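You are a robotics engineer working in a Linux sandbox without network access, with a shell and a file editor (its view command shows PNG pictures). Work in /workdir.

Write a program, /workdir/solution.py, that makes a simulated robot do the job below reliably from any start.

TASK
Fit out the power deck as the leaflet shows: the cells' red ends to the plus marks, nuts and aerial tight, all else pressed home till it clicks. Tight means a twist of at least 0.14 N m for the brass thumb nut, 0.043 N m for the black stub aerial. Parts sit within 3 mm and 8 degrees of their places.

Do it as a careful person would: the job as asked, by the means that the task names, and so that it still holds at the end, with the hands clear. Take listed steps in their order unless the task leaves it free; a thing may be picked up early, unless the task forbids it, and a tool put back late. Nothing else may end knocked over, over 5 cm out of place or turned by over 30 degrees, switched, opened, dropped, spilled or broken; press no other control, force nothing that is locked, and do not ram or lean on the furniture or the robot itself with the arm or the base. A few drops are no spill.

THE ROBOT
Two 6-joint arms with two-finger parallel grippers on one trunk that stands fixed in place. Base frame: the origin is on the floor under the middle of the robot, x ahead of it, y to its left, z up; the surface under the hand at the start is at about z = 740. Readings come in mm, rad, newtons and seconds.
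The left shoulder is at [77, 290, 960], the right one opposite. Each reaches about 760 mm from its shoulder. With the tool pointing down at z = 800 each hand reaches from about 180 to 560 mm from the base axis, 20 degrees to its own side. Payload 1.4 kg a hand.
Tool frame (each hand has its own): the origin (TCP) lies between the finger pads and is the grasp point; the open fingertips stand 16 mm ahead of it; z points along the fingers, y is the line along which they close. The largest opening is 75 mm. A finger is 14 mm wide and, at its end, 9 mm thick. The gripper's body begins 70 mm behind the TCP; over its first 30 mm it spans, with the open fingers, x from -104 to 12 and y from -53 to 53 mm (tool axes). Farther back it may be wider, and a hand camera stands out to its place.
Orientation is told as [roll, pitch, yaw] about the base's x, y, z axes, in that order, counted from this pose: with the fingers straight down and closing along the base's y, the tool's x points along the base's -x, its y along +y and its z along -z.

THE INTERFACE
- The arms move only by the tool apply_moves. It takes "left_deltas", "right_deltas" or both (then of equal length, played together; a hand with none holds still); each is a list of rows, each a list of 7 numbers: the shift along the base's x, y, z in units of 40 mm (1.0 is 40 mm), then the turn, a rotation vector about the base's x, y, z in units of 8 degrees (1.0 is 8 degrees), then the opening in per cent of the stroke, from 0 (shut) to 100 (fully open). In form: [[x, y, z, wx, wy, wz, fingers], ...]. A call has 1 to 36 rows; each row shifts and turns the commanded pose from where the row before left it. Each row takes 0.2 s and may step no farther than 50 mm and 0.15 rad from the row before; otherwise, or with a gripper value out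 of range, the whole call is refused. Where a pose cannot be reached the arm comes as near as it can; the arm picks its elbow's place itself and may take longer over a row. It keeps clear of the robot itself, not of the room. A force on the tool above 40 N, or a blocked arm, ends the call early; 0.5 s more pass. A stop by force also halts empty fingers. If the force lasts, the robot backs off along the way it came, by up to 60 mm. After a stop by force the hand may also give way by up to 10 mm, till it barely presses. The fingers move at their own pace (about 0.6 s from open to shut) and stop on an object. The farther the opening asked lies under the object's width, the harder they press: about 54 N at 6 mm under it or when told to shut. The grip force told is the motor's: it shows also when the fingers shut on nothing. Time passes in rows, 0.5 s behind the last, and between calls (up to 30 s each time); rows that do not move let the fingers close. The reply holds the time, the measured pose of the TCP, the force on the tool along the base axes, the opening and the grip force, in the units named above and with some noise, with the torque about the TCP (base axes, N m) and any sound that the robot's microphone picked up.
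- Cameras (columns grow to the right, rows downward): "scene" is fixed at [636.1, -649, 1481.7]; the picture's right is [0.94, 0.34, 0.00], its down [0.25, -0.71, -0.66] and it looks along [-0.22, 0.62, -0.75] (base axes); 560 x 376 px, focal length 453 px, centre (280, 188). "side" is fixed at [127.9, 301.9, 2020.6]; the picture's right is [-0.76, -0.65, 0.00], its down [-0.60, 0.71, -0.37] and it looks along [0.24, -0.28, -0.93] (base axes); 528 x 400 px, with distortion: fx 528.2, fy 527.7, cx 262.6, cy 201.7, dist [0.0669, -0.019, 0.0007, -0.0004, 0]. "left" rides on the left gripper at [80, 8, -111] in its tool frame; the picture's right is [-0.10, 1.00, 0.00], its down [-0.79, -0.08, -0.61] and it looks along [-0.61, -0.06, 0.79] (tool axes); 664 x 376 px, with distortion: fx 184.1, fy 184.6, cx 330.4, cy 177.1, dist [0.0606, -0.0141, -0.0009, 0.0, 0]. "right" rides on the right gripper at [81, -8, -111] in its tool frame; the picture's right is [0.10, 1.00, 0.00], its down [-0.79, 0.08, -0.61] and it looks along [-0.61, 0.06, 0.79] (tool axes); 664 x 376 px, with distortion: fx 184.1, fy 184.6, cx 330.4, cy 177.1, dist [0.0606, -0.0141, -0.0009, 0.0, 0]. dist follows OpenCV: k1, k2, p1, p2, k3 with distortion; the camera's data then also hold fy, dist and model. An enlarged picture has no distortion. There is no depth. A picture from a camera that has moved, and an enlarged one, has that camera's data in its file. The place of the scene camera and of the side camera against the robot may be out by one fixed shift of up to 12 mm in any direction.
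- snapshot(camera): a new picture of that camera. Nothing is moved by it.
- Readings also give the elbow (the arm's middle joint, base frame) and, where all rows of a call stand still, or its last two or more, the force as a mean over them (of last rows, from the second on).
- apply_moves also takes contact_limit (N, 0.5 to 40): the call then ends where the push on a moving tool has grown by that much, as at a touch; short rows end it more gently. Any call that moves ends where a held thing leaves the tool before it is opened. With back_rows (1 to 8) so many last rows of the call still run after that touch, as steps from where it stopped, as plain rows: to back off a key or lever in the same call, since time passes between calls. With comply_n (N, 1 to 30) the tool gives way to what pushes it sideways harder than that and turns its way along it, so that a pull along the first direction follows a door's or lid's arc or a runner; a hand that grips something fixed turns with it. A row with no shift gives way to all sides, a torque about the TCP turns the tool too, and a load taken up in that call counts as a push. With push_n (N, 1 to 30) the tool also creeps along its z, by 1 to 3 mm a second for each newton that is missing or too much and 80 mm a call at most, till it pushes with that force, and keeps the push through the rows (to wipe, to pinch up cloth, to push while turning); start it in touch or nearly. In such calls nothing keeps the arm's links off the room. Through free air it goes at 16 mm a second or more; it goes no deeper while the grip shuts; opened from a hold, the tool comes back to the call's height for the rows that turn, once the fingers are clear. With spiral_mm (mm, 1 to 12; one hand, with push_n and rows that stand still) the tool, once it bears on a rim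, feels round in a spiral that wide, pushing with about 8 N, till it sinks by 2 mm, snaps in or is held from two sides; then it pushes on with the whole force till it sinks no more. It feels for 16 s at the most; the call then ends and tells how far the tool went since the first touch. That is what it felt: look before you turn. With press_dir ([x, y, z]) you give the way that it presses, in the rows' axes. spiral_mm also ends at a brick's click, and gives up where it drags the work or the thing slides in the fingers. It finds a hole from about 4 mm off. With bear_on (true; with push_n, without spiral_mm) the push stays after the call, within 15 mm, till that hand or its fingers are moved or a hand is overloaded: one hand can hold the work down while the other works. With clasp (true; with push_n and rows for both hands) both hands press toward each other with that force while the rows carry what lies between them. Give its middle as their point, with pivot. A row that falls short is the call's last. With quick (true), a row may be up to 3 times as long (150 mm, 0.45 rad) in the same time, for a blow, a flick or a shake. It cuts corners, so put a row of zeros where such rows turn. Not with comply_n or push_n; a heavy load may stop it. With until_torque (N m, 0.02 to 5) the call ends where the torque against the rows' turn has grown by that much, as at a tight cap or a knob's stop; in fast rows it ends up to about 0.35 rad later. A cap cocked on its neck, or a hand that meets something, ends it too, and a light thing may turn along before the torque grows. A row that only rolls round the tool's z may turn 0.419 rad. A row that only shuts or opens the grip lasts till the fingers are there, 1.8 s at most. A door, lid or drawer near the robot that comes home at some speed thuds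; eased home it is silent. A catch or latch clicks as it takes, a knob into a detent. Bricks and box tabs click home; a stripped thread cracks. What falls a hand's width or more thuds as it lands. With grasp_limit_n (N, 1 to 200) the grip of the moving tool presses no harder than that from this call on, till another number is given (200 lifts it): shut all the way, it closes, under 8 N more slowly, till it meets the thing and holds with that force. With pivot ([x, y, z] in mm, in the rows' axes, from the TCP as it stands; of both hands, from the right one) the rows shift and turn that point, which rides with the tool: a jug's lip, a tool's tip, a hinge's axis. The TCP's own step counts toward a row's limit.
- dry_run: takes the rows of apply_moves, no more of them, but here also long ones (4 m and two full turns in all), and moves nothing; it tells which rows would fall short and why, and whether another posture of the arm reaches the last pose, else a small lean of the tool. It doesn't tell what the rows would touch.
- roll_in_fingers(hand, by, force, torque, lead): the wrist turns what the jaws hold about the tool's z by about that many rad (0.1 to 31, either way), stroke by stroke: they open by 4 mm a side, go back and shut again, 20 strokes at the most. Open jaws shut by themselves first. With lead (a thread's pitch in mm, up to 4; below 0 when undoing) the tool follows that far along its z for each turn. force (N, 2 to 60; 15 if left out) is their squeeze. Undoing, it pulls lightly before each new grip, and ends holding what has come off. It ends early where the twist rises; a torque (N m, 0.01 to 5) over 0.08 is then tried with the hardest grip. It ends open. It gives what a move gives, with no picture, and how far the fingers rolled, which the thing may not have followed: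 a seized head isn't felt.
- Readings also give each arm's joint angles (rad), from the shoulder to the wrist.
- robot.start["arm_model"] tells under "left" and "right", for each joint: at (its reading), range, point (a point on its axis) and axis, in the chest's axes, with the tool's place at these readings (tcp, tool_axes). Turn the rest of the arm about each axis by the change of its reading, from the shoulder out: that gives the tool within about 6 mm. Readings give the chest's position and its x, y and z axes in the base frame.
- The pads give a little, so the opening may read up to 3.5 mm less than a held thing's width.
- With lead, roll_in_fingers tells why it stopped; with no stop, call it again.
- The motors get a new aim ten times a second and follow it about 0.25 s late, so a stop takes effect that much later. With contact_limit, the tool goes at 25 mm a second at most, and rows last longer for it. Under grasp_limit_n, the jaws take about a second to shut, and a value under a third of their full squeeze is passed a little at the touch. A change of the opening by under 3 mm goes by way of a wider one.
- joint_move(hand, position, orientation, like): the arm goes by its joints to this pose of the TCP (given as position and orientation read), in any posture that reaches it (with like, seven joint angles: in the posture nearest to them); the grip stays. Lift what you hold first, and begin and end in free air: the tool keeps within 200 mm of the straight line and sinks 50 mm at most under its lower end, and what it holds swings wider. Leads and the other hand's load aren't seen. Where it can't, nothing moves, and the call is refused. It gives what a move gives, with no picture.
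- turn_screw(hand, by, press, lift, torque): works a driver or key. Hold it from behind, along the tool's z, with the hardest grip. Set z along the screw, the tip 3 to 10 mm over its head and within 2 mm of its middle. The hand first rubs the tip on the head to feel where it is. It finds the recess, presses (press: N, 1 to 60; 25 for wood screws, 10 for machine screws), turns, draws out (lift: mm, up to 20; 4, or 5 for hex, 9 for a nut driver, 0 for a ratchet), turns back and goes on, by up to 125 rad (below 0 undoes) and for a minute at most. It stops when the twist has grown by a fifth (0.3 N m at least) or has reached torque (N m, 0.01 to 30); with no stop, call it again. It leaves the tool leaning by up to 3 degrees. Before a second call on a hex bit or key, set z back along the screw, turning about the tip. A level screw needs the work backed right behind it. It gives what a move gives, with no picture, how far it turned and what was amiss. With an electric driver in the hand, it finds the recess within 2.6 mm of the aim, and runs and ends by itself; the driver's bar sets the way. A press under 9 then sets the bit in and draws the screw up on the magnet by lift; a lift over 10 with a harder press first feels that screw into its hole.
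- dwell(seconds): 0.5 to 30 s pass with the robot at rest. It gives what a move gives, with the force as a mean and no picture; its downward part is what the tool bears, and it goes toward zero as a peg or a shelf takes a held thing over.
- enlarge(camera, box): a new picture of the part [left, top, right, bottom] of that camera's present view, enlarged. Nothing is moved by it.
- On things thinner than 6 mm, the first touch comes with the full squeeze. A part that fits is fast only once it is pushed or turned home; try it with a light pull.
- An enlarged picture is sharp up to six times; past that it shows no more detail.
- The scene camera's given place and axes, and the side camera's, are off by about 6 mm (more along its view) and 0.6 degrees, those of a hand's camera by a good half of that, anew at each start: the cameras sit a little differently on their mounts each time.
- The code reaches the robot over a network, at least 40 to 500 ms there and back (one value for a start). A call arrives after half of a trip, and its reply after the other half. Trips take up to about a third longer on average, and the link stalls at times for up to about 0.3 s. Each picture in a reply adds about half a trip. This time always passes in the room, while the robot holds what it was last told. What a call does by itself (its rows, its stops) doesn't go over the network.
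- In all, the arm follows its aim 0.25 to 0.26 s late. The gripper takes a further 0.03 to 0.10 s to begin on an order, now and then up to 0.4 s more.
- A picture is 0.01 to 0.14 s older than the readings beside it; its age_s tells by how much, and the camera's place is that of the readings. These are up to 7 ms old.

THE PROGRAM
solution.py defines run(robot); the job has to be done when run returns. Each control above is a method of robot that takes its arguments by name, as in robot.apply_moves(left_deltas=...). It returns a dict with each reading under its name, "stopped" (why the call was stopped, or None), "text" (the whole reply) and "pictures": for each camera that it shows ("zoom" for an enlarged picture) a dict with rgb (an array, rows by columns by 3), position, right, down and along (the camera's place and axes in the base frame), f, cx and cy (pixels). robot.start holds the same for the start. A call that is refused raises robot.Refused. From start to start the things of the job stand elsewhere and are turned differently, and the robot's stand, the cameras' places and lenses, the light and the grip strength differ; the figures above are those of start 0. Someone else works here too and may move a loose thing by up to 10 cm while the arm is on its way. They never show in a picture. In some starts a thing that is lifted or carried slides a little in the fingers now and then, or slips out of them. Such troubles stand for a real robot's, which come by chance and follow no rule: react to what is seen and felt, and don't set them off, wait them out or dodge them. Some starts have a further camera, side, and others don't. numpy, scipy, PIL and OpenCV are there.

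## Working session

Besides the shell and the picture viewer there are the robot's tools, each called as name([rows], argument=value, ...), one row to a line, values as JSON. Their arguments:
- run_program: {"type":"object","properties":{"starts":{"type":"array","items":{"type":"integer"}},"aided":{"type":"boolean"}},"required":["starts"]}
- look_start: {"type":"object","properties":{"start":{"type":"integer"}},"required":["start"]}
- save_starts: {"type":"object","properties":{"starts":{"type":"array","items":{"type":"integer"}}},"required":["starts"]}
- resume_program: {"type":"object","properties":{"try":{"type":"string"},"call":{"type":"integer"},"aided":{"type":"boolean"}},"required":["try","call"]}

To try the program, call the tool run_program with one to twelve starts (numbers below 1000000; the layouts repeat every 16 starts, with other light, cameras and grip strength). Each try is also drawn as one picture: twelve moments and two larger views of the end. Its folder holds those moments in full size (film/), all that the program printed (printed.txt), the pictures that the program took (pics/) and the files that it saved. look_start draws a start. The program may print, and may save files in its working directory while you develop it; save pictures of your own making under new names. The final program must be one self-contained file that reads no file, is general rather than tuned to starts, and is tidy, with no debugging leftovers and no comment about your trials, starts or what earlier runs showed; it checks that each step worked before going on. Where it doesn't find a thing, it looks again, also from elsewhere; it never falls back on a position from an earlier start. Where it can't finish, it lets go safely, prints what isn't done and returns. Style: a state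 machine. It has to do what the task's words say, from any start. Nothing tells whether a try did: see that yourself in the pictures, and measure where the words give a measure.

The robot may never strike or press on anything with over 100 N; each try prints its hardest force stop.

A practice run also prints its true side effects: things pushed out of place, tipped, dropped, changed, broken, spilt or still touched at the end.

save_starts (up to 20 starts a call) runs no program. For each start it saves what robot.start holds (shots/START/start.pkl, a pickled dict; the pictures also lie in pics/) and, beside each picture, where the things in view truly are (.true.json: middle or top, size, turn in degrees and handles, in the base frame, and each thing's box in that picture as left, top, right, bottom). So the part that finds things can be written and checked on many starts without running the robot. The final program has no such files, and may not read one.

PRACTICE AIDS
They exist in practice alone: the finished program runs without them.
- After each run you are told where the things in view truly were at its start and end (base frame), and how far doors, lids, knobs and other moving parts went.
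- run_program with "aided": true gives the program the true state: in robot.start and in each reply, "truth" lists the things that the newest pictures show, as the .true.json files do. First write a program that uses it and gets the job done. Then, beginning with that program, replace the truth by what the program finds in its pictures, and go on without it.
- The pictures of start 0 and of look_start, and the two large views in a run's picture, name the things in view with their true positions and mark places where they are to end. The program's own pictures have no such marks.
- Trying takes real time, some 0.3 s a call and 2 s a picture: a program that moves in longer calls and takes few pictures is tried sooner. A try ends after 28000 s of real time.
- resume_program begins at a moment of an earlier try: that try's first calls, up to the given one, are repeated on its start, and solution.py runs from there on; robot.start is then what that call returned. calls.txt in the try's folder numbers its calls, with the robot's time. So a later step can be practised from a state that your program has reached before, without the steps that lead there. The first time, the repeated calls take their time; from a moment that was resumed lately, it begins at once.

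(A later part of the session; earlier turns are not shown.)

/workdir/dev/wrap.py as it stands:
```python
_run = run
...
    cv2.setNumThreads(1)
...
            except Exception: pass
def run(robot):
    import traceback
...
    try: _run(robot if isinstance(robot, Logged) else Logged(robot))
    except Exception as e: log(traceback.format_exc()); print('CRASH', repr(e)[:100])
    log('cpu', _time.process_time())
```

```bash
cd /workdir && cat dev/mk.sh dev/x_run.py dev/lay.py dev/t3.py dev/wrap.py dev/log.py dev/fake.py dev/sum.py dev/st.py dev/data.py dev/plan.py dev/tr.py dev/c.py dev/show.sh
```

```text
#!/bin/bash
# mk.sh [dev files...] : build solution.py from src (+ dev wrappers)
cd /workdir; cat src/[a-z]_*.py > solution.py; if [ $# -gt 0 ]; then cat dev/log.py "$@" >> solution.py; fi; python3 -m py_compile solution.py && wc -l solution.py
# dev driver: logs states, keeps a pickled job for resume_program
import io as _io, os as _os, zlib as _zlib, base64 as _b64
_SEATS = list(SEATS)
class _P(_pickle.Pickler):
    def persistent_id(s, o):
        if isinstance(o, Logged): return ('robot',)
        if isinstance(o, Kind): return ('kind', o.name)
        if isinstance(o, Shape): return ('shape',)
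        if isinstance(o, Seat): return ('seat', _SEATS.index(o))
        if isinstance(o, Posture): return ('none',)
        if isinstance(o, type) and o.__module__ == __name__: return ('class', o.__name__)
        if isinstance(o, np.ndarray) and o.dtype == np.uint8 and o.ndim == 3: return ('zeros', o.shape)
    def reducer_override(s, o):
        return NotImplemented
def _dump(job, state):
    b = _io.BytesIO(); places = job.bench.places; job.bench.places = None
    _P(b).dump((job, state.__name__)); job.bench.places = places
    with open('states.pkl', 'ab') as f: _pickle.dump((_R[0].n - 1, state.__name__, job.part and job.part.kind.name, _zlib.compress(b.getvalue())), f)
def _load(robot, blob):
    kinds = {k.name: k for k in globals().values() if isinstance(k, Kind)}
    class U(_pickle.Unpickler):
        def persistent_load(s, p):
            return robot if p[0] == 'robot' else _SEATS[p[1]] if p[0] == 'seat' else kinds[p[1]] if p[0] == 'kind' else globals()[p[1]] if p[0] == 'class' else np.zeros(p[1], np.uint8) if p[0] == 'zeros' else None
    job, name = U(_io.BytesIO(_zlib.decompress(blob))).load()
    job.bench.places = Bench(job.bench.deck).places; job.bench.set_fitted(None, None)
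    fresh = Job.__new__(Job); fresh.__dict__.update(_fresh(robot, job)); fresh.__dict__.update({k: v for k, v in job.__dict__.items() if k != 'postures'})
    return fresh, name
def _fresh(robot, job):
    global Hand
    H = Hand; Hand = lambda *a: None
    try: return Job(robot).__dict__
    finally: Hand = H
RESUME = None
def _begin(robot):
    if RESUME is None:
        job = Job(robot); return job, job.find_deck
    job, name = _load(robot, _b64.b64decode(RESUME)); return job, getattr(job, name)
def BIAS(grasp): return 0.0
def run(robot):
    job, state = _begin(robot)
    if hasattr(job, 'setup'): job.setup(robot)
    while state:
        name = getattr(state, '__name__', 'recover')
        if job.bench and name not in ('survey', 'recover'): _dump(job, state)
        if name == 'choose': log('== choose  t', max(h.time for h in job.hands), 'cpu', round(_time.process_time()))
        try: state = state()
        except (Trouble, robot.Refused) as trouble: state = functools.partial(job.recover, trouble)
        except Exception as e:
            import traceback; log(traceback.format_exc()); print('CRASH', repr(e)[:80]); job.troubles += 10; state = functools.partial(job.recover, e)
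    log('END', job.failure, [s.kind.name for s in job.empty_seats], 'ear', job.ear.clicks, job.ear.pops); print('END', job.failure, len(job.empty_seats))
_LAY={0: [['green main board', 574.0, 109.0], ['orange cell clamp', 425.0, -345.0], ['green charger module', 400.0, -246.0], ['black relay', 551.0, -357.0], ['grey radio receiver', 454.0, 120.0], ['black stub aerial', 625.0, -290.0], ['yellow arming link', 283.0, -142.0]], 1: [['green main board', 544.0, 176.0], ['orange cell clamp', 467.0, -219.0], ['green charger module', 519.0, -278.0], ['black relay', 286.0, 23.0], ['grey radio receiver', 284.0, 132.0], ['black stub aerial', 596.0, -137.0], ['yellow arming link', 586.0, -91.0]], 2: [['green main board', 553.0, 234.0], ['orange cell clamp', 697.0, -243.0], ['green charger module', 282.0, -96.0], ['black relay', 283.0, 34.0], ['grey radio receiver', 396.0, 274.0], ['black stub aerial', 591.0, -83.0], ['yellow arming link', 389.0, -209.0]], 3: [['green main board', 505.0, 181.0], ['orange cell clamp', 568.0, -310.0], ['green charger module', 343.0, -208.0], ['black relay', 428.0, 84.0], ['grey radio receiver', 408.0, 177.0], ['black stub aerial', 595.0, -117.0], ['yellow arming link', 423.0, -10.0]], 4: [['green main board', 484.0, 146.0], ['orange cell clamp', 430.0, -310.0], ['green charger module', 388.0, -194.0], ['black relay', 245.0, -204.0], ['grey radio receiver', 420.0, 94.0], ['black stub aerial', 589.0, -186.0], ['yellow arming link', 430.0, -107.0]], 5: [['green main board', 591.0, 189.0], ['orange cell clamp', 404.0, -213.0], ['green charger module', 316.0, -124.0], ['black relay', 289.0, 123.0], ['grey radio receiver', 346.0, 273.0], ['black stub aerial', 561.0, -152.0], ['yellow arming link', 652.0, -56.0]], 6: [['green main board', 494.0, 68.0], ['orange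 cell clamp', 520.0, -382.0], ['green charger module', 496.0, -271.0], ['black relay', 224.0, -228.0], ['grey radio receiver', 371.0, 88.0], ['black stub aerial', 505.0, -323.0], ['yellow arming link', 431.0, -239.0]], 7: [['green main board', 529.0, 237.0], ['orange cell clamp', 466.0, -152.0], ['green charger module', 610.0, 110.0], ['black relay', 599.0, -55.0], ['grey radio receiver', 364.0, 225.0], ['black stub aerial', 551.0, -116.0], ['yellow arming link', 262.0, 78.0]], 8: [['green main board', 486.0, 244.0], ['orange cell clamp', 529.0, -261.0], ['green charger module', 490.0, 142.0], ['black relay', 382.0, -212.0], ['grey radio receiver', 626.0, 75.0], ['black stub aerial', 448.0, -215.0], ['yellow arming link', 461.0, -122.0]], 9: [['green main board', 597.0, 48.0], ['orange cell clamp', 618.0, -379.0], ['green charger module', 635.0, -169.0], ['black relay', 468.0, -191.0], ['grey radio receiver', 457.0, 124.0], ['black stub aerial', 531.0, -318.0], ['yellow arming link', 275.0, -293.0]], 10: [['green main board', 576.0, 51.0], ['orange cell clamp', 576.0, -78.0], ['green charger module', 249.0, -277.0], ['black relay', 428.0, -333.0], ['grey radio receiver', 246.0, 129.0], ['black stub aerial', 531.0, -104.0], ['yellow arming link', 610.0, -315.0]], 11: [['green main board', 448.0, 207.0], ['orange cell clamp', 588.0, -295.0], ['green charger module', 280.0, -219.0], ['black relay', 558.0, -50.0], ['grey radio receiver', 522.0, 187.0], ['black stub aerial', 395.0, -222.0], ['yellow arming link', 561.0, -90.0]], 12: [['green main board', 346.0, 536.0], ['orange cell clamp', 521.0, 243.0], ['green charger module', 397.0, 65.0], ['black relay', 658.0, 301.0], ['grey radio receiver', 234.0, 227.0], ['black stub aerial', 577.0, 378.0], ['yellow arming link', 609.0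, 126.0]], 13: [['green main board', 556.0, 197.0], ['orange cell clamp', 527.0, -217.0], ['green charger module', 369.0, -139.0], ['black relay', 399.0, -204.0], ['grey radio receiver', 450.0, 196.0], ['black stub aerial', 521.0, -70.0], ['yellow arming link', 280.0, -45.0]], 14: [['green main board', 527.0, 151.0], ['orange cell clamp', 583.0, 19.0], ['green charger module', 294.0, -82.0], ['black relay', 557.0, -110.0], ['grey radio receiver', 302.0, 188.0], ['black stub aerial', 441.0, -256.0], ['yellow arming link', 289.0, -231.0]], 15: [['green main board', 402.0, 209.0], ['orange cell clamp', 363.0, -296.0], ['green charger module', 386.0, -205.0], ['black relay', 336.0, -206.0], ['grey radio receiver', 490.0, 241.0], ['black stub aerial', 571.0, -214.0], ['yellow arming link', 464.0, -132.0]]}
def layout_of(robot):
    try:
        tr=robot.start['truth']; tr=tr['things'] if isinstance(tr,dict) else tr
        return min(_LAY,key=lambda n:np.median([math.hypot(t['centre'][0]-x,t['centre'][1]-y) for t in tr for name,x,y in _LAY[n] if name==t['name']]))
    except Exception as e:
        log('no layout',repr(e),str(robot.start.get('truth'))[:300]); return int(robot.start['left_position'][0]*10)%16
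# experiment: variants by start, skip a part on failure, over-tighten
import re as _re
def setup(self, robot):
    global VAR, PIVOT_GRIP, BIAS
    VAR=layout_of(robot)
    PIVOT_GRIP=(8,5,12)[VAR%3]; want=(50,62,75,56)[VAR//2%4]
    global ONLY, T0
    T0=_time.time()
    ONLY=(BOARD,NUT,RECEIVER,LINK,AERIAL) if VAR in (0,2,5,6,12) else (BOARD,CLAMP,CHARGER,DRIVER,BLUE_FUSE,RED_FUSE,RELAY) if VAR!=13 else (BOARD,CELL,CLAMP,BLUE_FUSE,RED_FUSE,RECEIVER,LINK)
    BIAS=lambda g: ((g.tilt/DEG-want)/8)**2 if g.tilt>40*DEG and g.spare else 0
    log('variant',VAR,_os.getcwd(),PIVOT_GRIP,want)
Job.setup=setup
def give_up(self,why):
    log('GIVE UP',why); print('skip:',why); self.skips=getattr(self,'skips',0)+1
    if self.part is None or self.skips>5: return None
    for h in self.hands:
        if h.held: h.held=None; h.grip(h.gap+8); h.shift([0,0,30])
    K=self.part.kind
    for step in LEAFLET:
        for i,(k,s) in enumerate(step):
            if k is K and any(s is t for t in self.part.seats): del step[i]; break
    self.part=None; self.troubles=0
    return self.choose
Job.give_up=give_up
_tighten=Job.tighten
def tighten(self,tools,idle):
    ok=_tighten(self,tools,idle); hand=self.move.hand; K=self.part.kind
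    if ok and VAR%2==0 and (K is AERIAL or len(self.part.seats)==1):
        for again in range(2):
            hand.grip(self.move.grasp.width+7); hand.follow([hand.joints(t) for t in tools[1:]]); hand.grip(0)
            for tool in tools[-2::-2]:
                hand.follow([hand.joints(tool)]); log('  over','lag %.4f'%hand.wrist_lag,'T',hand.torque,'F',hand.force,hand.reply.get('heard',''))
                if 'heard' in hand.reply: return ok
    return ok
Job.tighten=tighten
_plan=Job.plan
def plan(self):
    if self.part.tries>6 or _time.time()-T0>3100: return self.give_up('many tries')
    return _plan(self)
Job.plan=plan
_replan=Job.replan
def replan(self):
    if self.part.tries>7 or _time.time()-T0>3100: return self.give_up('many tries')
    return _replan(self)
Job.replan=replan
_search=Job.search
def search_(self):
    if self.part.searches>1: return self.give_up('not found')
    return _search(self)
search_.__name__='search'; Job.search=search_

_missing=Job.missing
def missing(self):
    if _time.time()-T0>2900: log('TIME'); return []
    steps=[[(k,s) for k,s in step if k in ONLY] for step in _missing(self)]
    return [s for s in steps if s]
Job.missing=missing
_run = run
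def _one_thread():
    import ctypes
    cv2.setNumThreads(1)
        for name in ('openblas_set_num_threads', 'openblas_set_num_threads64_', 'scipy_openblas_set_num_threads64_', 'scipy_openblas_set_num_threads'):
            try: getattr(ctypes.CDLL(lib), name)(1)
            except Exception: pass
def run(robot):
    import traceback
    try: _one_thread()
    except Exception as e: log('threads', repr(e))
    try: _run(robot if isinstance(robot, Logged) else Logged(robot))
    except Exception as e: log(traceback.format_exc()); print('CRASH', repr(e)[:100])
    log('cpu', _time.process_time())


# ---- development only ----
import pickle as _pickle, time as _time
np.set_printoptions(precision=2, suppress=True, linewidth=200)
_LOG = None; _R = [None]
def log(*a):
    global _LOG
    if _LOG is None: _LOG = open('dbg.txt', 'w', buffering=1)
    if a and isinstance(a[0], str) and a[0] == 'sight':
        _, h, fit, guess = a; d = difference(guess, fit.pose)
        if fit.count: d = motion_at(fit.pose[:3, :3] @ fit.outline.points.mean(0)) @ d
        a = ('sight', h.side, 'score %.2f' % fit.score, fit.count, d[:3], d[3:] / DEG)
    print(_R[0].n - 1 if _R[0] else '', *[round(x, 2) if isinstance(x, float) else x for x in a], file=_LOG)
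def keep(tag, **things):
    with open('keep.pkl', 'ab') as f: _pickle.dump((_R[0].n - 1, tag, things), f)
class Logged:
    def __init__(self, robot):
        self._r = robot; self.Refused = robot.Refused; self.start = robot.start; self.log = []; self.n = 0
        self.f = open('log.pkl', 'wb'); _R[0] = self
        self._put('start', {}, robot.start, 0)
    def _put(self, name, kw, r, dt):
        r2 = dict(r); r2['pictures'] = {c: {k: v for k, v in p.items() if k != 'rgb'} for c, p in r.get('pictures', {}).items()}
        _pickle.dump((self.n, name, kw, r2, dt), self.f); self.f.flush(); self.n += 1
    def __getattr__(self, name):
        def call(**kw):
            t = _time.time()
            r = getattr(self._r, name)(**kw)
            self._put(name, kw, r, _time.time() - t)
            return r
        return call
# logic test without the simulator: the world is as the program believes it
import sys,os; os.makedirs('/tmp/fake',exist_ok=True)
exec(open('/workdir/dev/st.py').read()); import json,time
LAY={int(k):v for k,v in json.load(open('/workdir/dev/layouts.json')).items()}
DK={n:(380,40,-90) for n in range(16)}; DK.update({0:(380,-60,-90),6:(330,-110,-90),9:(380,-110,-90),12:(346,262,-45),**{k:(330,-10,-90) for k in (3,4,10,11,15)}})
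NAMES={'green main board':BOARD,'brass thumb nut':NUT,'teal round cell':CELL,'orange cell clamp':CLAMP,'finned motor driver':DRIVER,'green charger module':CHARGER,'red fuse':RED_FUSE,'blue fuse':BLUE_FUSE,'black relay':RELAY,'grey radio receiver':RECEIVER,'black stub aerial':AERIAL,'yellow arming link':LINK}
OUT=[]
def log(*a):
    if a[0] in ('plan','replan','pivot','TROUBLE','no plan','  span') or os.environ.get('V'): OUT.append(' '.join(str(round(x,1)) if isinstance(x,float) else str(x) for x in a))
class Fake:
    class Refused(Exception): pass
    def __init__(s,n):
        s.start=pickle.load(open(f'/workdir/shots/{n}/start.pkl','rb')); s.r={k:v for k,v in s.start.items() if k!='pictures'}; s.calls=s.rows=0; s.turned=0
        s.aim={h:tool_pose(s.r[h+'_position'],s.r[h+'_orientation']) for h in ('left','right')}
    def apply_moves(s,grasp_limit_n=None,**kw):
        (k,rows),=kw.items(); h=k[:-7]; hand=[x for x in s.job.hands if x.side==h][0]; job=s.job; s.calls+=1; s.rows+=len(rows); before=s.aim[h]
        for r in rows:
            assert norm(r[:3])*40<=50 and norm(r[3:6])*8*DEG<=.15,r
            s.aim[h]=moved(s.aim[h],np.r_[np.array(r[:3])*40,np.array(r[3:6])*8*DEG])
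            if hand.kinematics.inverse(s.aim[h]) is None: OUT.append('UNREACHABLE ROW')
        p=s.aim[h].copy(); low=apply(p,gripper(20).corners)[:,2].min()-TABLE_Z; rep=dict(s.r,stopped=None,text=''); gap=rows[-1][6]*.75
        if hand.held:
            w=p@hand.held.pose; low=min(low,hand.held.kind.lowest(w)-TABLE_Z)
            if job.move.seat is not None and norm((w-job.move.goal)[:2,3])<4: low=min(low,(w-job.move.goal)[2,3]-(4.5 if hand.held.kind is NUT else 2.5)*bool(hand.held.kind.thread))
            if s.state=='gauge': low=min(low,(w-job.move.goal)[2,3])
        if gap==0 and s.state!='push_home': gap=job.move.grasp.width-1
        s.r['t']+=1.2+.2*len(rows)
        push=max(0,-low); p[2,3]+=push*(1-.16*2.2); T=0.04
        if push>3 and hand.held and hand.held.kind.clicks and not job.clicked and job.move.seat: rep['heard']='snap'
        if s.state=='screw' and rows[-1][6]==0:
            s.turned-=sum(r[5] for r in rows)*8*DEG
            if s.turned>12: T=0.4 if s.turned>17 else .15; p=turned_about(p[:3,3],rot_z(T/10))@p
        elif s.state!='screw': s.turned=0
        s.r.update({h+'_position':p[:3,3].tolist(),h+'_orientation':Rotation.from_matrix(p[:3,:3]@TOOL_DOWN).as_euler('xyz').tolist(),h+'_finger_gap':gap,h+'_contact_force':[0,0,2.2*push],h+'_wrist_torque':[0,0,T]})
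        rep.update(s.r); return rep
class V: camera=np.eye(4); blockers=[]
Bench.view=lambda s,hand,*a,**k:V; Bench.observe=Bench.measure_board=lambda *a:None
class Match:
    def __init__(s,view,thing,*a,**k):
        s.thing=Thing(thing.kind,thing.pose); s.agreement=s.score=.9; s.fit=s
        if JOB[0].move.stroke and JOB[0].move.hand.held and k.get('search') is False: s.agreement=-apart(thing.pose,JOB[0].move.hand.tool@inv(JOB[0].move.stroke.after))
JOB=[None]
def world(n):
    r=Fake(n); job=JOB[0]=r.job=Job(r); x,y,a=DK[n]; b=job.bench=Bench(pose([x,y,749],rot_z(a*DEG))); L=apply(inv(b.deck),b.places)
    for h in job.hands: h.model.sightings=[(0,)]*(5 if n!=12 or h.side=='left' else 0)
    b.ceiling[(L[...,1]<280)&(L[...,1]>-140)&(L[...,0]>-310)&(L[...,0]<330)]=0; b.seen[:]=True
    for t in LAY[n]:
        if t['name'] in NAMES:
            K=NAMES[t['name']]; p=pose([*t['centre'][:2],TABLE_Z],rot_z(t['yaw']*DEG))@K.usual.rest
            if K is CELL: p[2,3]+=t['foot_top_z'][0]-740
            b.things.append(Thing(K,p)); b.ceiling[np.linalg.norm((b.places-t['centre'])[...,:2],axis=2)<K.radius+40]=0
    job.sought={}; return r,job
def go(r,job):
    state=job.choose
    while state:
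        r.state=getattr(state,'__name__','recover')
        try: state=state()
        except Trouble as e: OUT.append('in '+r.state); state=functools.partial(job.recover,e)
def brief():
    import re
    s=' | '.join(OUT); OUT.clear()
    s=re.sub(r'plan (?:\w+ )?(\w{4})\w* ([lr])\w+ tilt ([\d.]+) cost ([\d.]+) seat (None)?[^|]*',lambda m:'%s %s%.0f(%s)%s '%(m[1],m[2].upper(),float(m[3]),m[4],'>' if m[5] else ''),s)
    s=re.sub(r'pivot wall \[ *([-\d.]+) +([-\d.]+)[^]]*\] lean ([\d.]+) slant ([-\d.]+) by ([\d.]+)[^|]*',lambda m:'P%.0f,%.0f/%.0f/%.0f '%(float(m[1]),float(m[2]),float(m[3]),float(m[5])),s)
    s=re.sub(r'replan tilt ([\d.]+) cost ([\d.]+) (None)?[^|]*',lambda m:'r%.0f(%s)%s '%(float(m[1]),m[2],'>' if m[3] else ''),s)
    return re.sub(r'  span (\d+) \d+',r's\1',s).replace('| ','')
if __name__=='__main__':
  for n in map(int,sys.argv[1:]):
    r,job=world(n); t=time.time(); go(r,job); print(n,'\n'.join(OUT) if os.environ.get('V') else brief(),'calls',r.calls,'rows',r.rows,'t',round(r.r['t']),job.failure,len(job.empty_seats),'%.0fs'%(time.time()-t),flush=True)
import sys,re
for run in sys.argv[1:]:
    out=[];last=None
    for l in open(f'/workdir/runs/{run}/dbg.txt'):
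        m=re.match(r'(\d+) +(.*)',l)
        if not m:
            if 'Error' in l: out.append(l.strip()[:80])
            continue
        n,t=m[1],re.sub(' +',' ',m[2]); s=None
        if k:=re.match(r'plan (?:\w+ )?(\w{4})\w* ([lr])\w+ tilt ([\d.]+) cost ([\d.]+) seat (None)?',t): s='\n %s %s %s%.0f(%.1f)%s'%(n,k[1],k[2].upper(),float(k[3]),float(k[4]),'>' if k[5] else '')
        elif k:=re.match(r'replan tilt ([\d.]+) cost ([\d.]+) (None)?',t): s='%s:r%.0f%s'%(n,float(k[1]),'>' if k[3] else '')
        elif k:=re.match(r'result [a-z ]+([\d.]+) \[ ?(\S+) (\S+) (\S+) ?\] .* (\w+)$',t): s='%s:=%s/%.1f/%s'%(n,k[1],float(k[4]),k[5][0])
        elif t.startswith('said'): s='%s:%s'%(n,'LEFT' if 'left the tool' in t else 'STOP' if 'stopped' in t else t[5:].strip()[:12])
        elif t.startswith('TROUBLE'): s='T:'+t[17:30]
        elif t.startswith('GIVE'): s='%s:GIVEUP(%s)'%(n,t[8:28])
        elif t.startswith('pivot'): s=n+':P'
        elif t.startswith('no plan'): s=n+':noplan'
        elif t.startswith('observe'): s='o'
        elif t.startswith('stroke ') and 'lag' in t: s='s'
        elif t.startswith('tighten'): s='t'
        elif t.startswith('over'): s='v'
        elif t.startswith('pushed'): s=n+':push'
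        elif t.startswith('at '): s='@'
        elif t.startswith('TIME'): s='TIME'
        if s:
            if out and out[-1].split('*')[0]==s: out[-1]='%s*%d'%(s,int((out[-1].split('*')+[1])[1])+1)
            else: out.append(s)
    print('---',run,' '.join(out))
import sys,glob,pickle; sys.path.insert(0,'/workdir/dev')
from data import *
for f in sorted(glob.glob('/workdir/src/[a-z]_*.py')): exec(compile(open(f).read(),f,'exec'))
exec(open('/workdir/dev/log.py').read()); exec(open('/workdir/dev/x_run.py').read())
def log(*a):
    if VERBOSE and not (isinstance(a[0],str) and a[0]=='sight'): print(*a)
VERBOSE=True
def states(run):
    out=[]
    with open(f'/workdir/runs/{run}/states.pkl','rb') as f:
        while True:
            try: out.append(pickle.load(f))
            except EOFError: break
    return out
def job_at(run,call,name=None):
    s=[s for s in states(run) if s[0]<=call and name in (None,s[1])][-1]; print('state',s[:3])
    return _load(None,s[3])[0]
def picture_at(run,n,balance=1.0,P={}):
    if run not in P: P[run]=pictures(run)
    m=dict(P[run][n]['meta']); m['rgb']=rgb(P[run][n]); return Picture(m,balance)
def overlay(p,items,name='/workdir/pics/m.png',scale=1.5):
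    im=cv2.resize(p.rgb.clip(0,255).astype(np.uint8),None,fx=scale,fy=scale,interpolation=cv2.INTER_CUBIC)
    for k,(shape,where) in enumerate(items):
        o=Outline(p,shape,where)
        if len(o):
            for x,y in (o.project(where)[1]+.5)*scale: cv2.circle(im,(int(x),int(y)),0,[(255,0,255),(0,255,0),(255,255,0)][k%3],1)
    if name: cv2.imwrite(name,im[:,:,::-1])
    return im
import pickle,glob,re,json,cv2,numpy as np
def calls(run):
    out=[]
    with open(f'/workdir/runs/{run}/log.pkl','rb') as f:
        while True:
            try: out.append(pickle.load(f))
            except EOFError: break
    return out
def pictures(run):
    """dict call number -> dict(file, cam, meta, state(latest readings), truth)"""
    cs=calls(run); files=sorted((f for f in glob.glob(f'/workdir/runs/{run}/pics/*.png')),key=lambda f:(int(re.search(r'/(\d+)_[a-z]+.png',f).group(1)),f))
    start=[f for f in files if '/000_' in f]; files=[f for f in files if '/000_' not in f]
    n=sum(1 for c in cs[1:] if c[3]['pictures']); files=files[len(files)-n:] if len(files)>n else files
    out={}; state={}; i=0
    for n,name,kw,r,dt in cs:
        if 'left_position' in r: state=r
        if n>0 and r['pictures'] and i<len(files):
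            (c,m),=r['pictures'].items()
            out[n]=dict(file=files[i],cam=kw.get('camera'),meta=m,state=state,truth=r.get('truth'),n=n,run=run); i+=1
    return out
def rgb(p): return cv2.imread(p['file'])[:,:,::-1].copy()
def sheet(ims,cols,out='/workdir/pics/m.png',labels=None,scale=1):
    if scale!=1: ims=[cv2.resize(i,None,fx=scale,fy=scale,interpolation=cv2.INTER_AREA if scale<1 else cv2.INTER_CUBIC) for i in ims]
    h=max(i.shape[0] for i in ims); w=max(i.shape[1] for i in ims)
    W=np.zeros((h*((len(ims)+cols-1)//cols),w*cols,3),np.uint8)
    for k,i in enumerate(ims):
        y,x=(k//cols)*h,(k%cols)*w; W[y:y+i.shape[0],x:x+i.shape[1]]=i
        if labels: cv2.putText(W,str(labels[k]),(x+2,y+12),0,0.42,(255,255,0),1,cv2.LINE_AA)
    cv2.imwrite(out,W[:,:,::-1])
def kept(run,tag=None):
    out=[]
    with open(f'/workdir/runs/{run}/keep.pkl','rb') as f:
        while True:
            try: out.append(pickle.load(f))
            except EOFError: break
    return [(n,d) for n,t,d in out if tag in (None,t)]
exec(open('/workdir/dev/base.py').read())
def log(*a): pass
DK[11]=DK[4]=(330,-10,-90)
class R: pass
def world(n):
    r=R(); r.start=pickle.load(open(f'/workdir/shots/{n}/start.pkl','rb')); hands=[Hand(r,s) for s in('left','right')]
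    x,y,a=DK[n]; b=Bench(pose([x,y,748],rot_z(a*DEG))); L=apply(inv(b.deck),b.places)
    b.ceiling[(L[...,1]<280)&(L[...,1]>-140)&(L[...,0]>-310)&(L[...,0]<330)]=0
    for t in LAY[n]:
        if t['name'] in NAMES:
            K=NAMES[t['name']]; p=pose([*t['centre'][:2],TABLE_Z],rot_z(t['yaw']*DEG))@K.usual.rest
            if K is CELL: p[2,3]+=t['foot_top_z'][0]-740
            b.things.append(Thing(K,p)); b.ceiling[np.linalg.norm((b.places-t['centre'])[...,:2],axis=2)<K.radius+40]=0
    b.things.append(Thing(REST,shifted(b.things[0].pose,[0,0,-10])))
    return b,hands
if __name__=='__main__':
  for n in map(int,sys.argv[1:]):
    b,hands=world(n); out=[]; t0=time.time()
    for step in LEAFLET:
        todo=list(step)
        while todo:
            K=todo[0][0]; th=b.loose(K)[0]; s=K.name.split()[-1][:4]+':'
            for k in range(3):
                m=Planner(b,hands,th,[p for kk,p in todo if kk is K],[]).first_move(3*k)
                if m is None: s+='NONE'; break
                ln=math.degrees(norm(rotvec(m.grasp.tool[:3,:3].T@m.grasp.held[:3,:3])))
                s+='%s%.0f%s(%.1f)'%(m.hand.side[0].upper(),m.grasp.tilt/DEG,'/%.0f'%ln if ln>1 else '',m.cost)
                if m.seat is not None: break
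                th.pose=m.goal; s+='>'
            seat=m.seat if m and m.seat is not None else todo[0][1]
            todo=[(kk,p) for kk,p in todo if p is not seat]; b.things.remove(th); b.set_fitted(b.fitted+[Thing(K,pose(seat))]); out.append(s)
    print(n,' '.join(out),'%.0fs'%(time.time()-t0),flush=True)
import sys; sys.path.insert(0,'/workdir/dev')
from data import *
cs=calls(sys.argv[1]); last={}
for n,name,kw,r,dt in cs[int(sys.argv[2]):int(sys.argv[3])+1]:
    if name!='enlarge' and n: continue
    tr=r.get('truth') or []; tr=tr['things'] if isinstance(tr,dict) else tr
    s=' ; '.join('%s %s y%.0f t%s z%s'%(t['name'].split()[-1][:5],[round(x) for x in t['centre']],t['yaw'],t.get('tilt'),[round(x) for x in t['foot_top_z']]) for t in tr if any(w in t['name'] for w in sys.argv[4:]))
    if s!=last and s: print(n,s.replace(', ',' ')); last=s
import sys; sys.path.insert(0,'/workdir/dev')
from data import *
np.set_printoptions(precision=2,suppress=True,linewidth=200)
cs=calls(sys.argv[1])
for n,name,kw,r,dt in cs[int(sys.argv[2]):int(sys.argv[3])+1]:
    if name=='enlarge': print(n,'pic'); continue
    side='left' if 'left_deltas' in kw else 'right'; rows=np.array(kw[side+'_deltas'])
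    print(n,side[0],len(rows),'d',rows[:,:3].sum(0)*40,'open %.0f'%(rows[-1,6]*.75),{k:v for k,v in kw.items() if 'deltas' not in k and k!='press_dir'},'->',r[side+'_position'],'F',r[side+'_contact_force'],'gap',r[side+'_finger_gap'],r[side+'_grip_force'],(r['stopped'] or '')[:70],r.get('heard',''))
#!/bin/bash
# show.sh run from to [grep -v pattern]
awk -v a=$2 -v b=$3 '$1>=a && $1<=b' /workdir/runs/$1/dbg.txt | grep -v "route.*\[0\]" | grep -Ev "${4:-zzzz}" | sed -E 's/ +/ /g; s/stopped in row ([0-9]+) \((left|right) hand\): the force on the tool changed.*/STOP \1/' | cut -c1-${W:-200}
```

```bash
cd /workdir && cat src/d_vision.py
```

```text
# ---------------------------------------------------------------------------
# Vision: fitting shapes to the edges in a picture
# ---------------------------------------------------------------------------

class Picture:
    """An undistorted picture and its pinhole camera."""

    def __init__(self, data, balance=1.0):
        self.rgb = np.ascontiguousarray(data['rgb'] * balance, np.float32)
        self.f, self.centre = float(data['f']), np.array([data['cx'], data['cy']], float) - 0.5
        axes = Rotation.from_matrix(np.array([data['right'], data['down'], data['along']]).T).as_matrix()
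        self.told = pose(data['position'], axes)
        self.size = np.array(self.rgb.shape[1::-1])
        self.soft = cv2.GaussianBlur(self.rgb, (0, 0), 0.7)

    def pixels(self, points):
        """Where points given in the camera's frame show."""
        return points[..., :2] / np.maximum(points[..., 2:], 1.0) * self.f + self.centre

    def rays(self, pixels):
        pixels = np.asarray(pixels, float)
        return np.concatenate([(pixels - self.centre) / self.f, np.ones(pixels.shape[:-1] + (1,))], -1)

    def contains(self, pixels, border=0):
        return ((pixels >= border) & (pixels <= self.size - 1 - border)).all(-1)

    def painted(self, things):
        """The colour of what these (shape, pose, margin) show at each pixel, or -1; higher solids hide lower ones."""
        colours = np.full(self.size[::-1], -1, np.int8)
        for shape, where, margin in things:
            for solid in sorted(shape.solids, key=lambda solid: solid.rings[..., 2].max()):
                seen = apply(where, solid.rings.reshape(-1, 3))
                if seen[:, 2].max() > 20:
                    hull = cv2.convexHull(np.clip(np.round(self.pixels(seen)), -2e4, 2e4).astype(np.int32))
                    rim = max(1, round(2 * (margin + solid.rounding) * self.f / seen[:, 2].max()))
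                    cv2.fillConvexPoly(colours, hull, solid.colour)
                    cv2.polylines(colours, [hull], True, solid.colour, rim)
        return colours

    def covered(self, things):
        return self.painted(things) >= 0

    def sample(self, pixels):
        grid = np.ascontiguousarray(pixels, np.float32)
        return cv2.remap(self.soft, grid, None, cv2.INTER_LINEAR, borderMode=cv2.BORDER_REPLICATE)


class Outline:
    """The edge points of a shape that show in a picture; `blockers` are (shape, pose, margin) in the camera's frame."""

    def __init__(self, picture, shape, where, blockers=(), most=900, border=3):
        eye = inv(where)[:3, 3]
        points, outward, weight, is_outline = shape.edges_from(eye)
        seen = apply(where, points)
        end_on = np.abs((shape.tangents * (points - eye)).sum(1)) > 0.97 * np.linalg.norm(points - eye, axis=1)
        index = np.flatnonzero((weight > 0) & ~end_on & (seen[:, 2] > 20) & picture.contains(picture.pixels(seen), border))
        if len(index) > 2 * most:
            index = index[np.linspace(0, len(index) - 1, 2 * most).astype(int)]
        index = index[~shape.hides(points[index], eye)]
        for other, place, margin in blockers:
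            into = inv(place)
            index = index[~other.hides(apply(into, seen[index]), into[:3, 3], margin)]
        self.picture, self.index = picture, index
        self.points, self.outward, self.tangents = points[index], outward[index], shape.tangents[index]
        self.weight, self.is_outline = weight[index], is_outline[index]

    def __len__(self):
        return len(self.index)

    def project(self, where):
        """The points in the camera's frame, their pixels and the edges' outward normals in the picture."""
        seen = apply(where, self.points)
        pixels = self.picture.pixels(seen)
        along = self.picture.pixels(seen + 0.1 * self.tangents @ where[:3, :3].T) - pixels
        normals = np.c_[along[:, 1], -along[:, 0]] / np.linalg.norm(along, axis=1, keepdims=True)
        across = self.picture.pixels(seen + 0.1 * self.outward @ where[:3, :3].T) - pixels
        return seen, pixels, normals * np.where((normals * across).sum(1) < 0, -1, 1)[:, None]


def edge_candidates(picture, pixels, normals, reach, keep=3):
    """The strongest colour steps across each edge point: their offsets in pixels and their strengths."""
    steps = np.arange(-reach - 2, reach + 3)
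    line = pixels[:, None] + steps[:, None] * normals[:, None]
    along = np.c_[-normals[:, 1], normals[:, 0]][:, None]
    profile = sum(picture.sample(line + k * along) for k in (-2, 0, 2)) / 3
    slope = np.linalg.norm(profile[:, 2:] - profile[:, :-2], axis=2) / 2
    before, here, after = slope[:, :-2], slope[:, 1:-1], slope[:, 2:]
    peaks = np.where((here >= before) & (here > after), here, 0)
    best = np.argsort(-peaks, axis=1)[:, :keep]
    before, here, after, strength = (np.take_along_axis(a, best, 1) for a in (before, here, after, peaks))
    return best - reach + np.clip((after - before) / np.maximum(2 * (2 * here - before - after), 1e-6), -0.5, 0.5), strength


def edge_jacobian(picture, seen, normals, pivot):
    """How the edge points move along their normals as the shape shifts and turns about `pivot`."""
    depth = seen[:, 2:]
    shift = picture.f / depth * np.c_[normals, -(normals * seen[:, :2]).sum(1, keepdims=True) / depth]
    return np.c_[shift, np.cross(seen - pivot, shift)]


def spread(axes, shift, turn):
    """Information matrix of a pose known to within `shift` mm and `turn` degrees along the given axes."""
    both = np.kron(np.eye(2), axes[:3, :3])
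    return both @ np.diag(1 / np.r_[np.ones(3) * shift, np.ones(3) * turn * DEG] ** 2) @ both.T


class Fit:
    """A shape's pose in the camera's frame, drawn from `guess` to the picture's edges and held by a prior."""

    def __init__(self, picture, shape, guess, prior, information, blockers=(), reaches=(8, 4, 3), most=900):
        self.pose, self.score, self.count, self.evidence = guess, 0.0, 0, np.zeros((6, 6))
        for reach in reaches:
            self.outline = outline = Outline(picture, shape, self.pose, blockers, most)
            if len(outline) < 12:
                return
            _, pixels, normals = outline.project(self.pose)
            offsets, strength = edge_candidates(picture, pixels, normals, reach)
            targets = (pixels * normals).sum(1, keepdims=True) + offsets
            sure = strength ** 2 / (strength ** 2 + 5.0 ** 2)
            sure *= np.sqrt(strength / np.maximum(strength.max(1, keepdims=True), 1e-6))
            for width in np.geomspace(reach * 0.6, max(0.9, reach * 0.2), 5):
                seen = apply(self.pose, outline.points)
                errors = targets - (picture.pixels(seen) * normals).sum(1, keepdims=True)
                belief = sure / (1 + (errors / width) ** 2) ** 2
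                pick = belief.argmax(1)[:, None]
                error, belief = np.take_along_axis(errors, pick, 1)[:, 0], np.take_along_axis(belief, pick, 1)[:, 0]
                jacobian = edge_jacobian(picture, seen, normals, self.pose[:3, 3])
                noise = 0.6 ** 2 + (0.22 * picture.f / seen[:, 2]) ** 2
                weights = belief * outline.weight / noise
                # Glare and blur make a whole outline swell or shrink, which must not be taken for nearness.
                swell = weights * outline.is_outline
                weighted = jacobian.T * weights - np.outer(swell @ jacobian, swell) / (swell.sum() + 5 / noise.mean())
                self.evidence = weighted @ jacobian
                pull = weighted @ error + information @ difference(self.pose, prior)
                self.pose = moved(self.pose, np.linalg.solve(self.evidence + information, pull))
        self.error, self.belief, self.count = error, belief, len(outline)
        matched = (np.abs(errors) < 1.5) & (strength > 3.0)
        self.score = float(np.average(matched.any(1), weights=outline.weight))

    def doubt(self, shift, turn):
        """The covariance of what the picture alone says, with so much added for errors common to all its edges."""
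        lever = motion_at(-self.pose[:3, :3] @ self.outline.points.mean(0))
        common = lever @ np.linalg.inv(spread(np.eye(4), shift, turn)) @ lever.T
        return np.linalg.inv(self.evidence + spread(np.eye(4), 100, 60)) + common


def colour_bins(rgb):
    return np.clip(rgb, 0, 255).astype(int) // 8 @ [1024, 32, 1]


def colour_density(rgb, blur):
    counts = np.bincount(colour_bins(rgb).ravel(), minlength=32 ** 3).reshape(32, 32, 32)
    return ndimage.gaussian_filter(counts / counts.sum(), blur).ravel().astype(np.float32)


def appearances(colour, metal):
    """How likely a surface is to show in each colour, given shade, glare and the camera's cast."""
    chance, n = np.random.default_rng(0), 40000
    shade = np.exp(chance.normal(-0.2, 0.65, (n, 1)) if metal else chance.normal(0, 0.42, (n, 1)))
    sheen = chance.exponential(np.where(chance.random((n, 1)) < (0.5 if metal else 0.2), 50, 4))
    return colour_density((np.array(colour) * shade + sheen) * chance.normal(1, 0.07, (n, 3)), 0.8)


APPEARANCES = np.array([appearances(colour, k in (BRASS, STEEL)) for k, colour in enumerate(PALETTE)])


def disc(radius):
    return cv2.getStructuringElement(cv2.MORPH_ELLIPSE, (2 * round(radius) + 1,) * 2)


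def grown(mask, radius):
    return cv2.dilate(mask.astype(np.uint8), disc(radius)) > 0


def strange(picture, shape, where):
    """A mask of the patches where a shape should show, but something of another colour does."""
    painted, scale = picture.painted([(shape, where, 0)]), picture.f / norm(where[:3, 3])
    odd, bins = painted >= 0, colour_bins(picture.soft)
    for colour in np.unique(painted[odd]):
        odd &= ~(grown(painted == colour, 1.5 * scale) & (APPEARANCES[colour][bins] > 2e-5))
    return grown(cv2.erode(odd.astype(np.uint8), disc(2 * scale)), 6 * scale)


class Cues:
    """Maps of a shrunken picture: where it shows an edge of each direction, and each colour of the kit."""

    DIRECTIONS = 12

    def __init__(self, picture, shrink, reach, hidden=False):
        self.picture, self.shrink, self.reach = picture, shrink, reach
        small = cv2.resize(picture.rgb, None, fx=1 / shrink, fy=1 / shrink, interpolation=cv2.INTER_AREA)
        free = cv2.resize(np.zeros(picture.size[::-1], np.uint8) | hidden, small.shape[1::-1]) == 0
        self.common = colour_density(small[free], 1.0) * 0.5 + 1e-5
        colours = self.likeness(np.arange(len(PALETTE))[:, None, None], small)
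        small = cv2.GaussianBlur(small, (0, 0), 0.7)
        gx, gy = (cv2.Sobel(small, cv2.CV_32F, *order, scale=1 / 8) for order in ((1, 0), (0, 1)))
        xx, xy, yy = (gx * gx).sum(2), (gx * gy).sum(2), (gy * gy).sum(2)
        edges = []
        for angle in np.arange(self.DIRECTIONS) * math.pi / self.DIRECTIONS:
            c, s = math.cos(angle), math.sin(angle)
            across = np.maximum(c * c * xx + 2 * c * s * xy + s * s * yy, 0)
            edges.append((across / (xx + yy + 1e-3)) ** 4 * np.sqrt(across / (across + 12.0 ** 2)))
        maps = np.where(free, np.concatenate([edges, colours]), np.float32(0.12))
        maps = np.pad(maps, [(0, 0), *[(2 * reach + 1,) * 2] * 2], constant_values=0.12)
        self.windows = np.lib.stride_tricks.sliding_window_view(maps, (2 * reach + 1,) * 2, axis=(1, 2))

    def likeness(self, colours, rgb):
        """How much more these pixels look like the given colours of the kit than like the picture at large."""
        likely = APPEARANCES[colours, colour_bins(rgb)]
        return likely / (likely + self.common[colour_bins(rgb)])

    def gather(self, pixels, channels):
        spots = np.round((pixels + 0.5) / self.shrink - 0.5).astype(int) + self.reach + 1
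        spots = np.clip(spots, 0, np.array(self.windows.shape[2:0:-1]) - 1)
        return self.windows[channels, spots[..., 1], spots[..., 0]]

    def edge_match(self, pixels, normals):
        """For each shift within reach, the mean response at these edge points."""
        ways = np.round(np.arctan2(normals[..., 1], normals[..., 0]) / math.pi * self.DIRECTIONS).astype(int)
        return self.gather(pixels, ways % self.DIRECTIONS).mean(-3)

    def colour_match(self, pixels, colours):
        return self.gather(pixels, self.DIRECTIONS + colours).mean(-3)


def by_weight(weights, count):
    """Indices spread evenly over the weights."""
    return np.searchsorted(np.cumsum(weights), (np.arange(count) + 0.5) / count * weights.sum())


def swung(picture, where, shift):
    """The pose turned about the camera so that the picture's middle shifts by so many pixels."""
    a, b = unit(picture.rays(picture.size / 2)), unit(picture.rays(picture.size / 2 + shift))
    return pose(turn=rot(np.cross(a, b))) @ where


def search(picture, shape, guesses, radius, blockers=(), keep=3, shrink=2):
    """The best matches of a shape's edges within `radius` pixels of the guessed poses, best first."""
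    cues, found = Cues(picture, shrink, int(radius / shrink)), []
    for guess in guesses:
        outline = Outline(picture, shape, guess, blockers, most=200)
        if len(outline) < 12:
            continue
        _, pixels, normals = outline.project(guess)
        chosen = by_weight(outline.weight, 150)
        scores = cues.edge_match(pixels[chosen], normals[chosen])
        for _ in range(2):
            _, score, _, at = cv2.minMaxLoc(scores)
            found.append((score, swung(picture, guess, (np.array(at) - cues.reach) * shrink)))
            cv2.circle(scores, at, 4, 0, -1)
    found.sort(key=lambda item: -item[0])
    return [where for _, where in found[:keep]]


def locate(picture, shape, guess, covariance, blockers=(), good=0.75):
    """Fit a shape whose pose in the camera's frame is known to within a covariance, searching till the fit is good."""
    outline, information = Outline(picture, shape, guess, blockers, most=200), np.linalg.inv(covariance)
    doubt, chance, fits = 0.0, np.random.default_rng(0), []
    if len(outline) >= 12:
        seen, _, normals = outline.project(guess)
        jacobian = edge_jacobian(picture, seen, normals, guess[:3, 3])
        doubt = math.sqrt(np.percentile((jacobian @ covariance * jacobian).sum(1), 80))
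    if doubt <= 3:
        return Fit(picture, shape, guess, guess, information, blockers, (8, 5, 3))
    best, middle = None, outline.points.mean(0)
    for scale in (1.3, 0.7, 2.0, 0.7):
        about = best.pose if scale < 1 else guess
        starts = [about]
        for change in chance.multivariate_normal(np.zeros(6), scale ** 2 * covariance, 40 if doubt > 9 else 12):
            other = moved(about, change)
            starts.append(swung(picture, other, picture.pixels(apply(about, middle)) - picture.pixels(apply(other, middle))))
        starts = search(picture, shape, starts, min(2.7 * scale * doubt, 150), blockers, keep=4, shrink=3 if doubt > 9 else 2)
        fits += [Fit(picture, shape, start, guess, information, blockers, (14, 9, 6, 4, 3)) for start in starts or [guess]]
        best = max(fits, key=lambda fit: fit.score)
        if best.score > good:
            break
    return best


def white_balance(picture, shape, where):
    """Gains that take the camera's colour cast off the cream parts of a shape."""
    surface, solids = shape.surface_from(inv(where)[:3, 3], 400)
    pixels = picture.pixels(apply(where, surface))
    rgb = picture.sample(pixels[None])[0][picture.contains(pixels) & (shape.colours[solids] == CREAM)]
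    rgb = rgb[(rgb.max(1) < 245) & (rgb.min(1) > 110)]
    if len(rgb) < 15:
        return np.ones(3)
    gains = np.median(PALETTE[CREAM] / rgb * rgb.mean(1, keepdims=True), axis=0)
    return gains / gains.mean()


class Posture:
    """One way in which a shape can rest on the table, with templates to find it by."""

    def __init__(self, shape, rest, turns):
        self.shape, self.rest, self.turns, self.templates = shape, rest, np.asarray(turns), {}
        self.height = apply(rest, shape.corners)[:, 2].max()

    def seen_from(self, elevation):
        """Edge points, their tangents, surface points and their colours at each turn, for an eye toward +x."""
        if elevation not in self.templates:
            shape, rows, views = self.shape, [], {}
            for turn in self.turns:
                near = round(turn / 0.26)
                if near not in views:
                    eye = apply(inv(self.rest) @ pose(turn=rot_z(-0.26 * near) @ rot_y(-elevation)), [350, 0, 0])
                    points, _, weight, _ = shape.edges_from(eye)
                    edge = by_weight(weight, 250)
                    edge = edge[~shape.hides(points[edge], eye)]
                    edge = edge[by_weight(np.ones(len(edge)), 56)]
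                    surface, solids = shape.surface_from(eye, 40)
                    views[near] = points[edge], points[edge] + 0.1 * shape.tangents[edge], surface, shape.colours[solids]
                where = pose(turn=rot_z(turn)) @ self.rest
                rows.append([*(apply(where, points) for points in views[near][:3]), views[near][3]])
            self.templates[elevation] = [np.array(column) for column in zip(*rows)]
        return self.templates[elevation]

    def match(self, cues, camera, pixel):
        """The best score and pose of this posture round a pixel."""
        picture = cues.picture
        place = ground(picture, camera, pixel, TABLE_Z + self.height / 2) - [0, 0, self.height / 2]
        eye = unit(camera[:3, 3] - place)
        facing = rot_z(math.atan2(eye[1], eye[0]))
        *points, colours = self.seen_from(round(math.asin(eye[2]) / 0.17) * 0.17)
        edge, ahead, surface = (picture.pixels(apply(inv(camera) @ pose(place, facing), p)) for p in points)
        scores = cues.colour_match(surface, colours)
        if scores.max() < 0.3:
            return 0.0, None
        scores *= cues.edge_match(edge, (ahead - edge)[..., ::-1] * [1, -1])
        turn, row, column = np.unravel_index(scores.argmax(), scores.shape)
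        pixel = pixel + (np.array([column, row]) - cues.reach) * cues.shrink
        place = ground(picture, camera, pixel, TABLE_Z + self.height / 2) - [0, 0, self.height / 2]
        return float(scores.max()), pose(place, facing @ rot_z(self.turns[turn])) @ self.rest


def ground(picture, camera, pixels, z=TABLE_Z):
    """Where the rays through pixels come down to a height."""
    rays = picture.rays(pixels) @ camera[:3, :3].T
    return camera[:3, 3] + rays * (z - camera[2, 3]) / np.minimum(rays[..., 2:], -1e-3)
```

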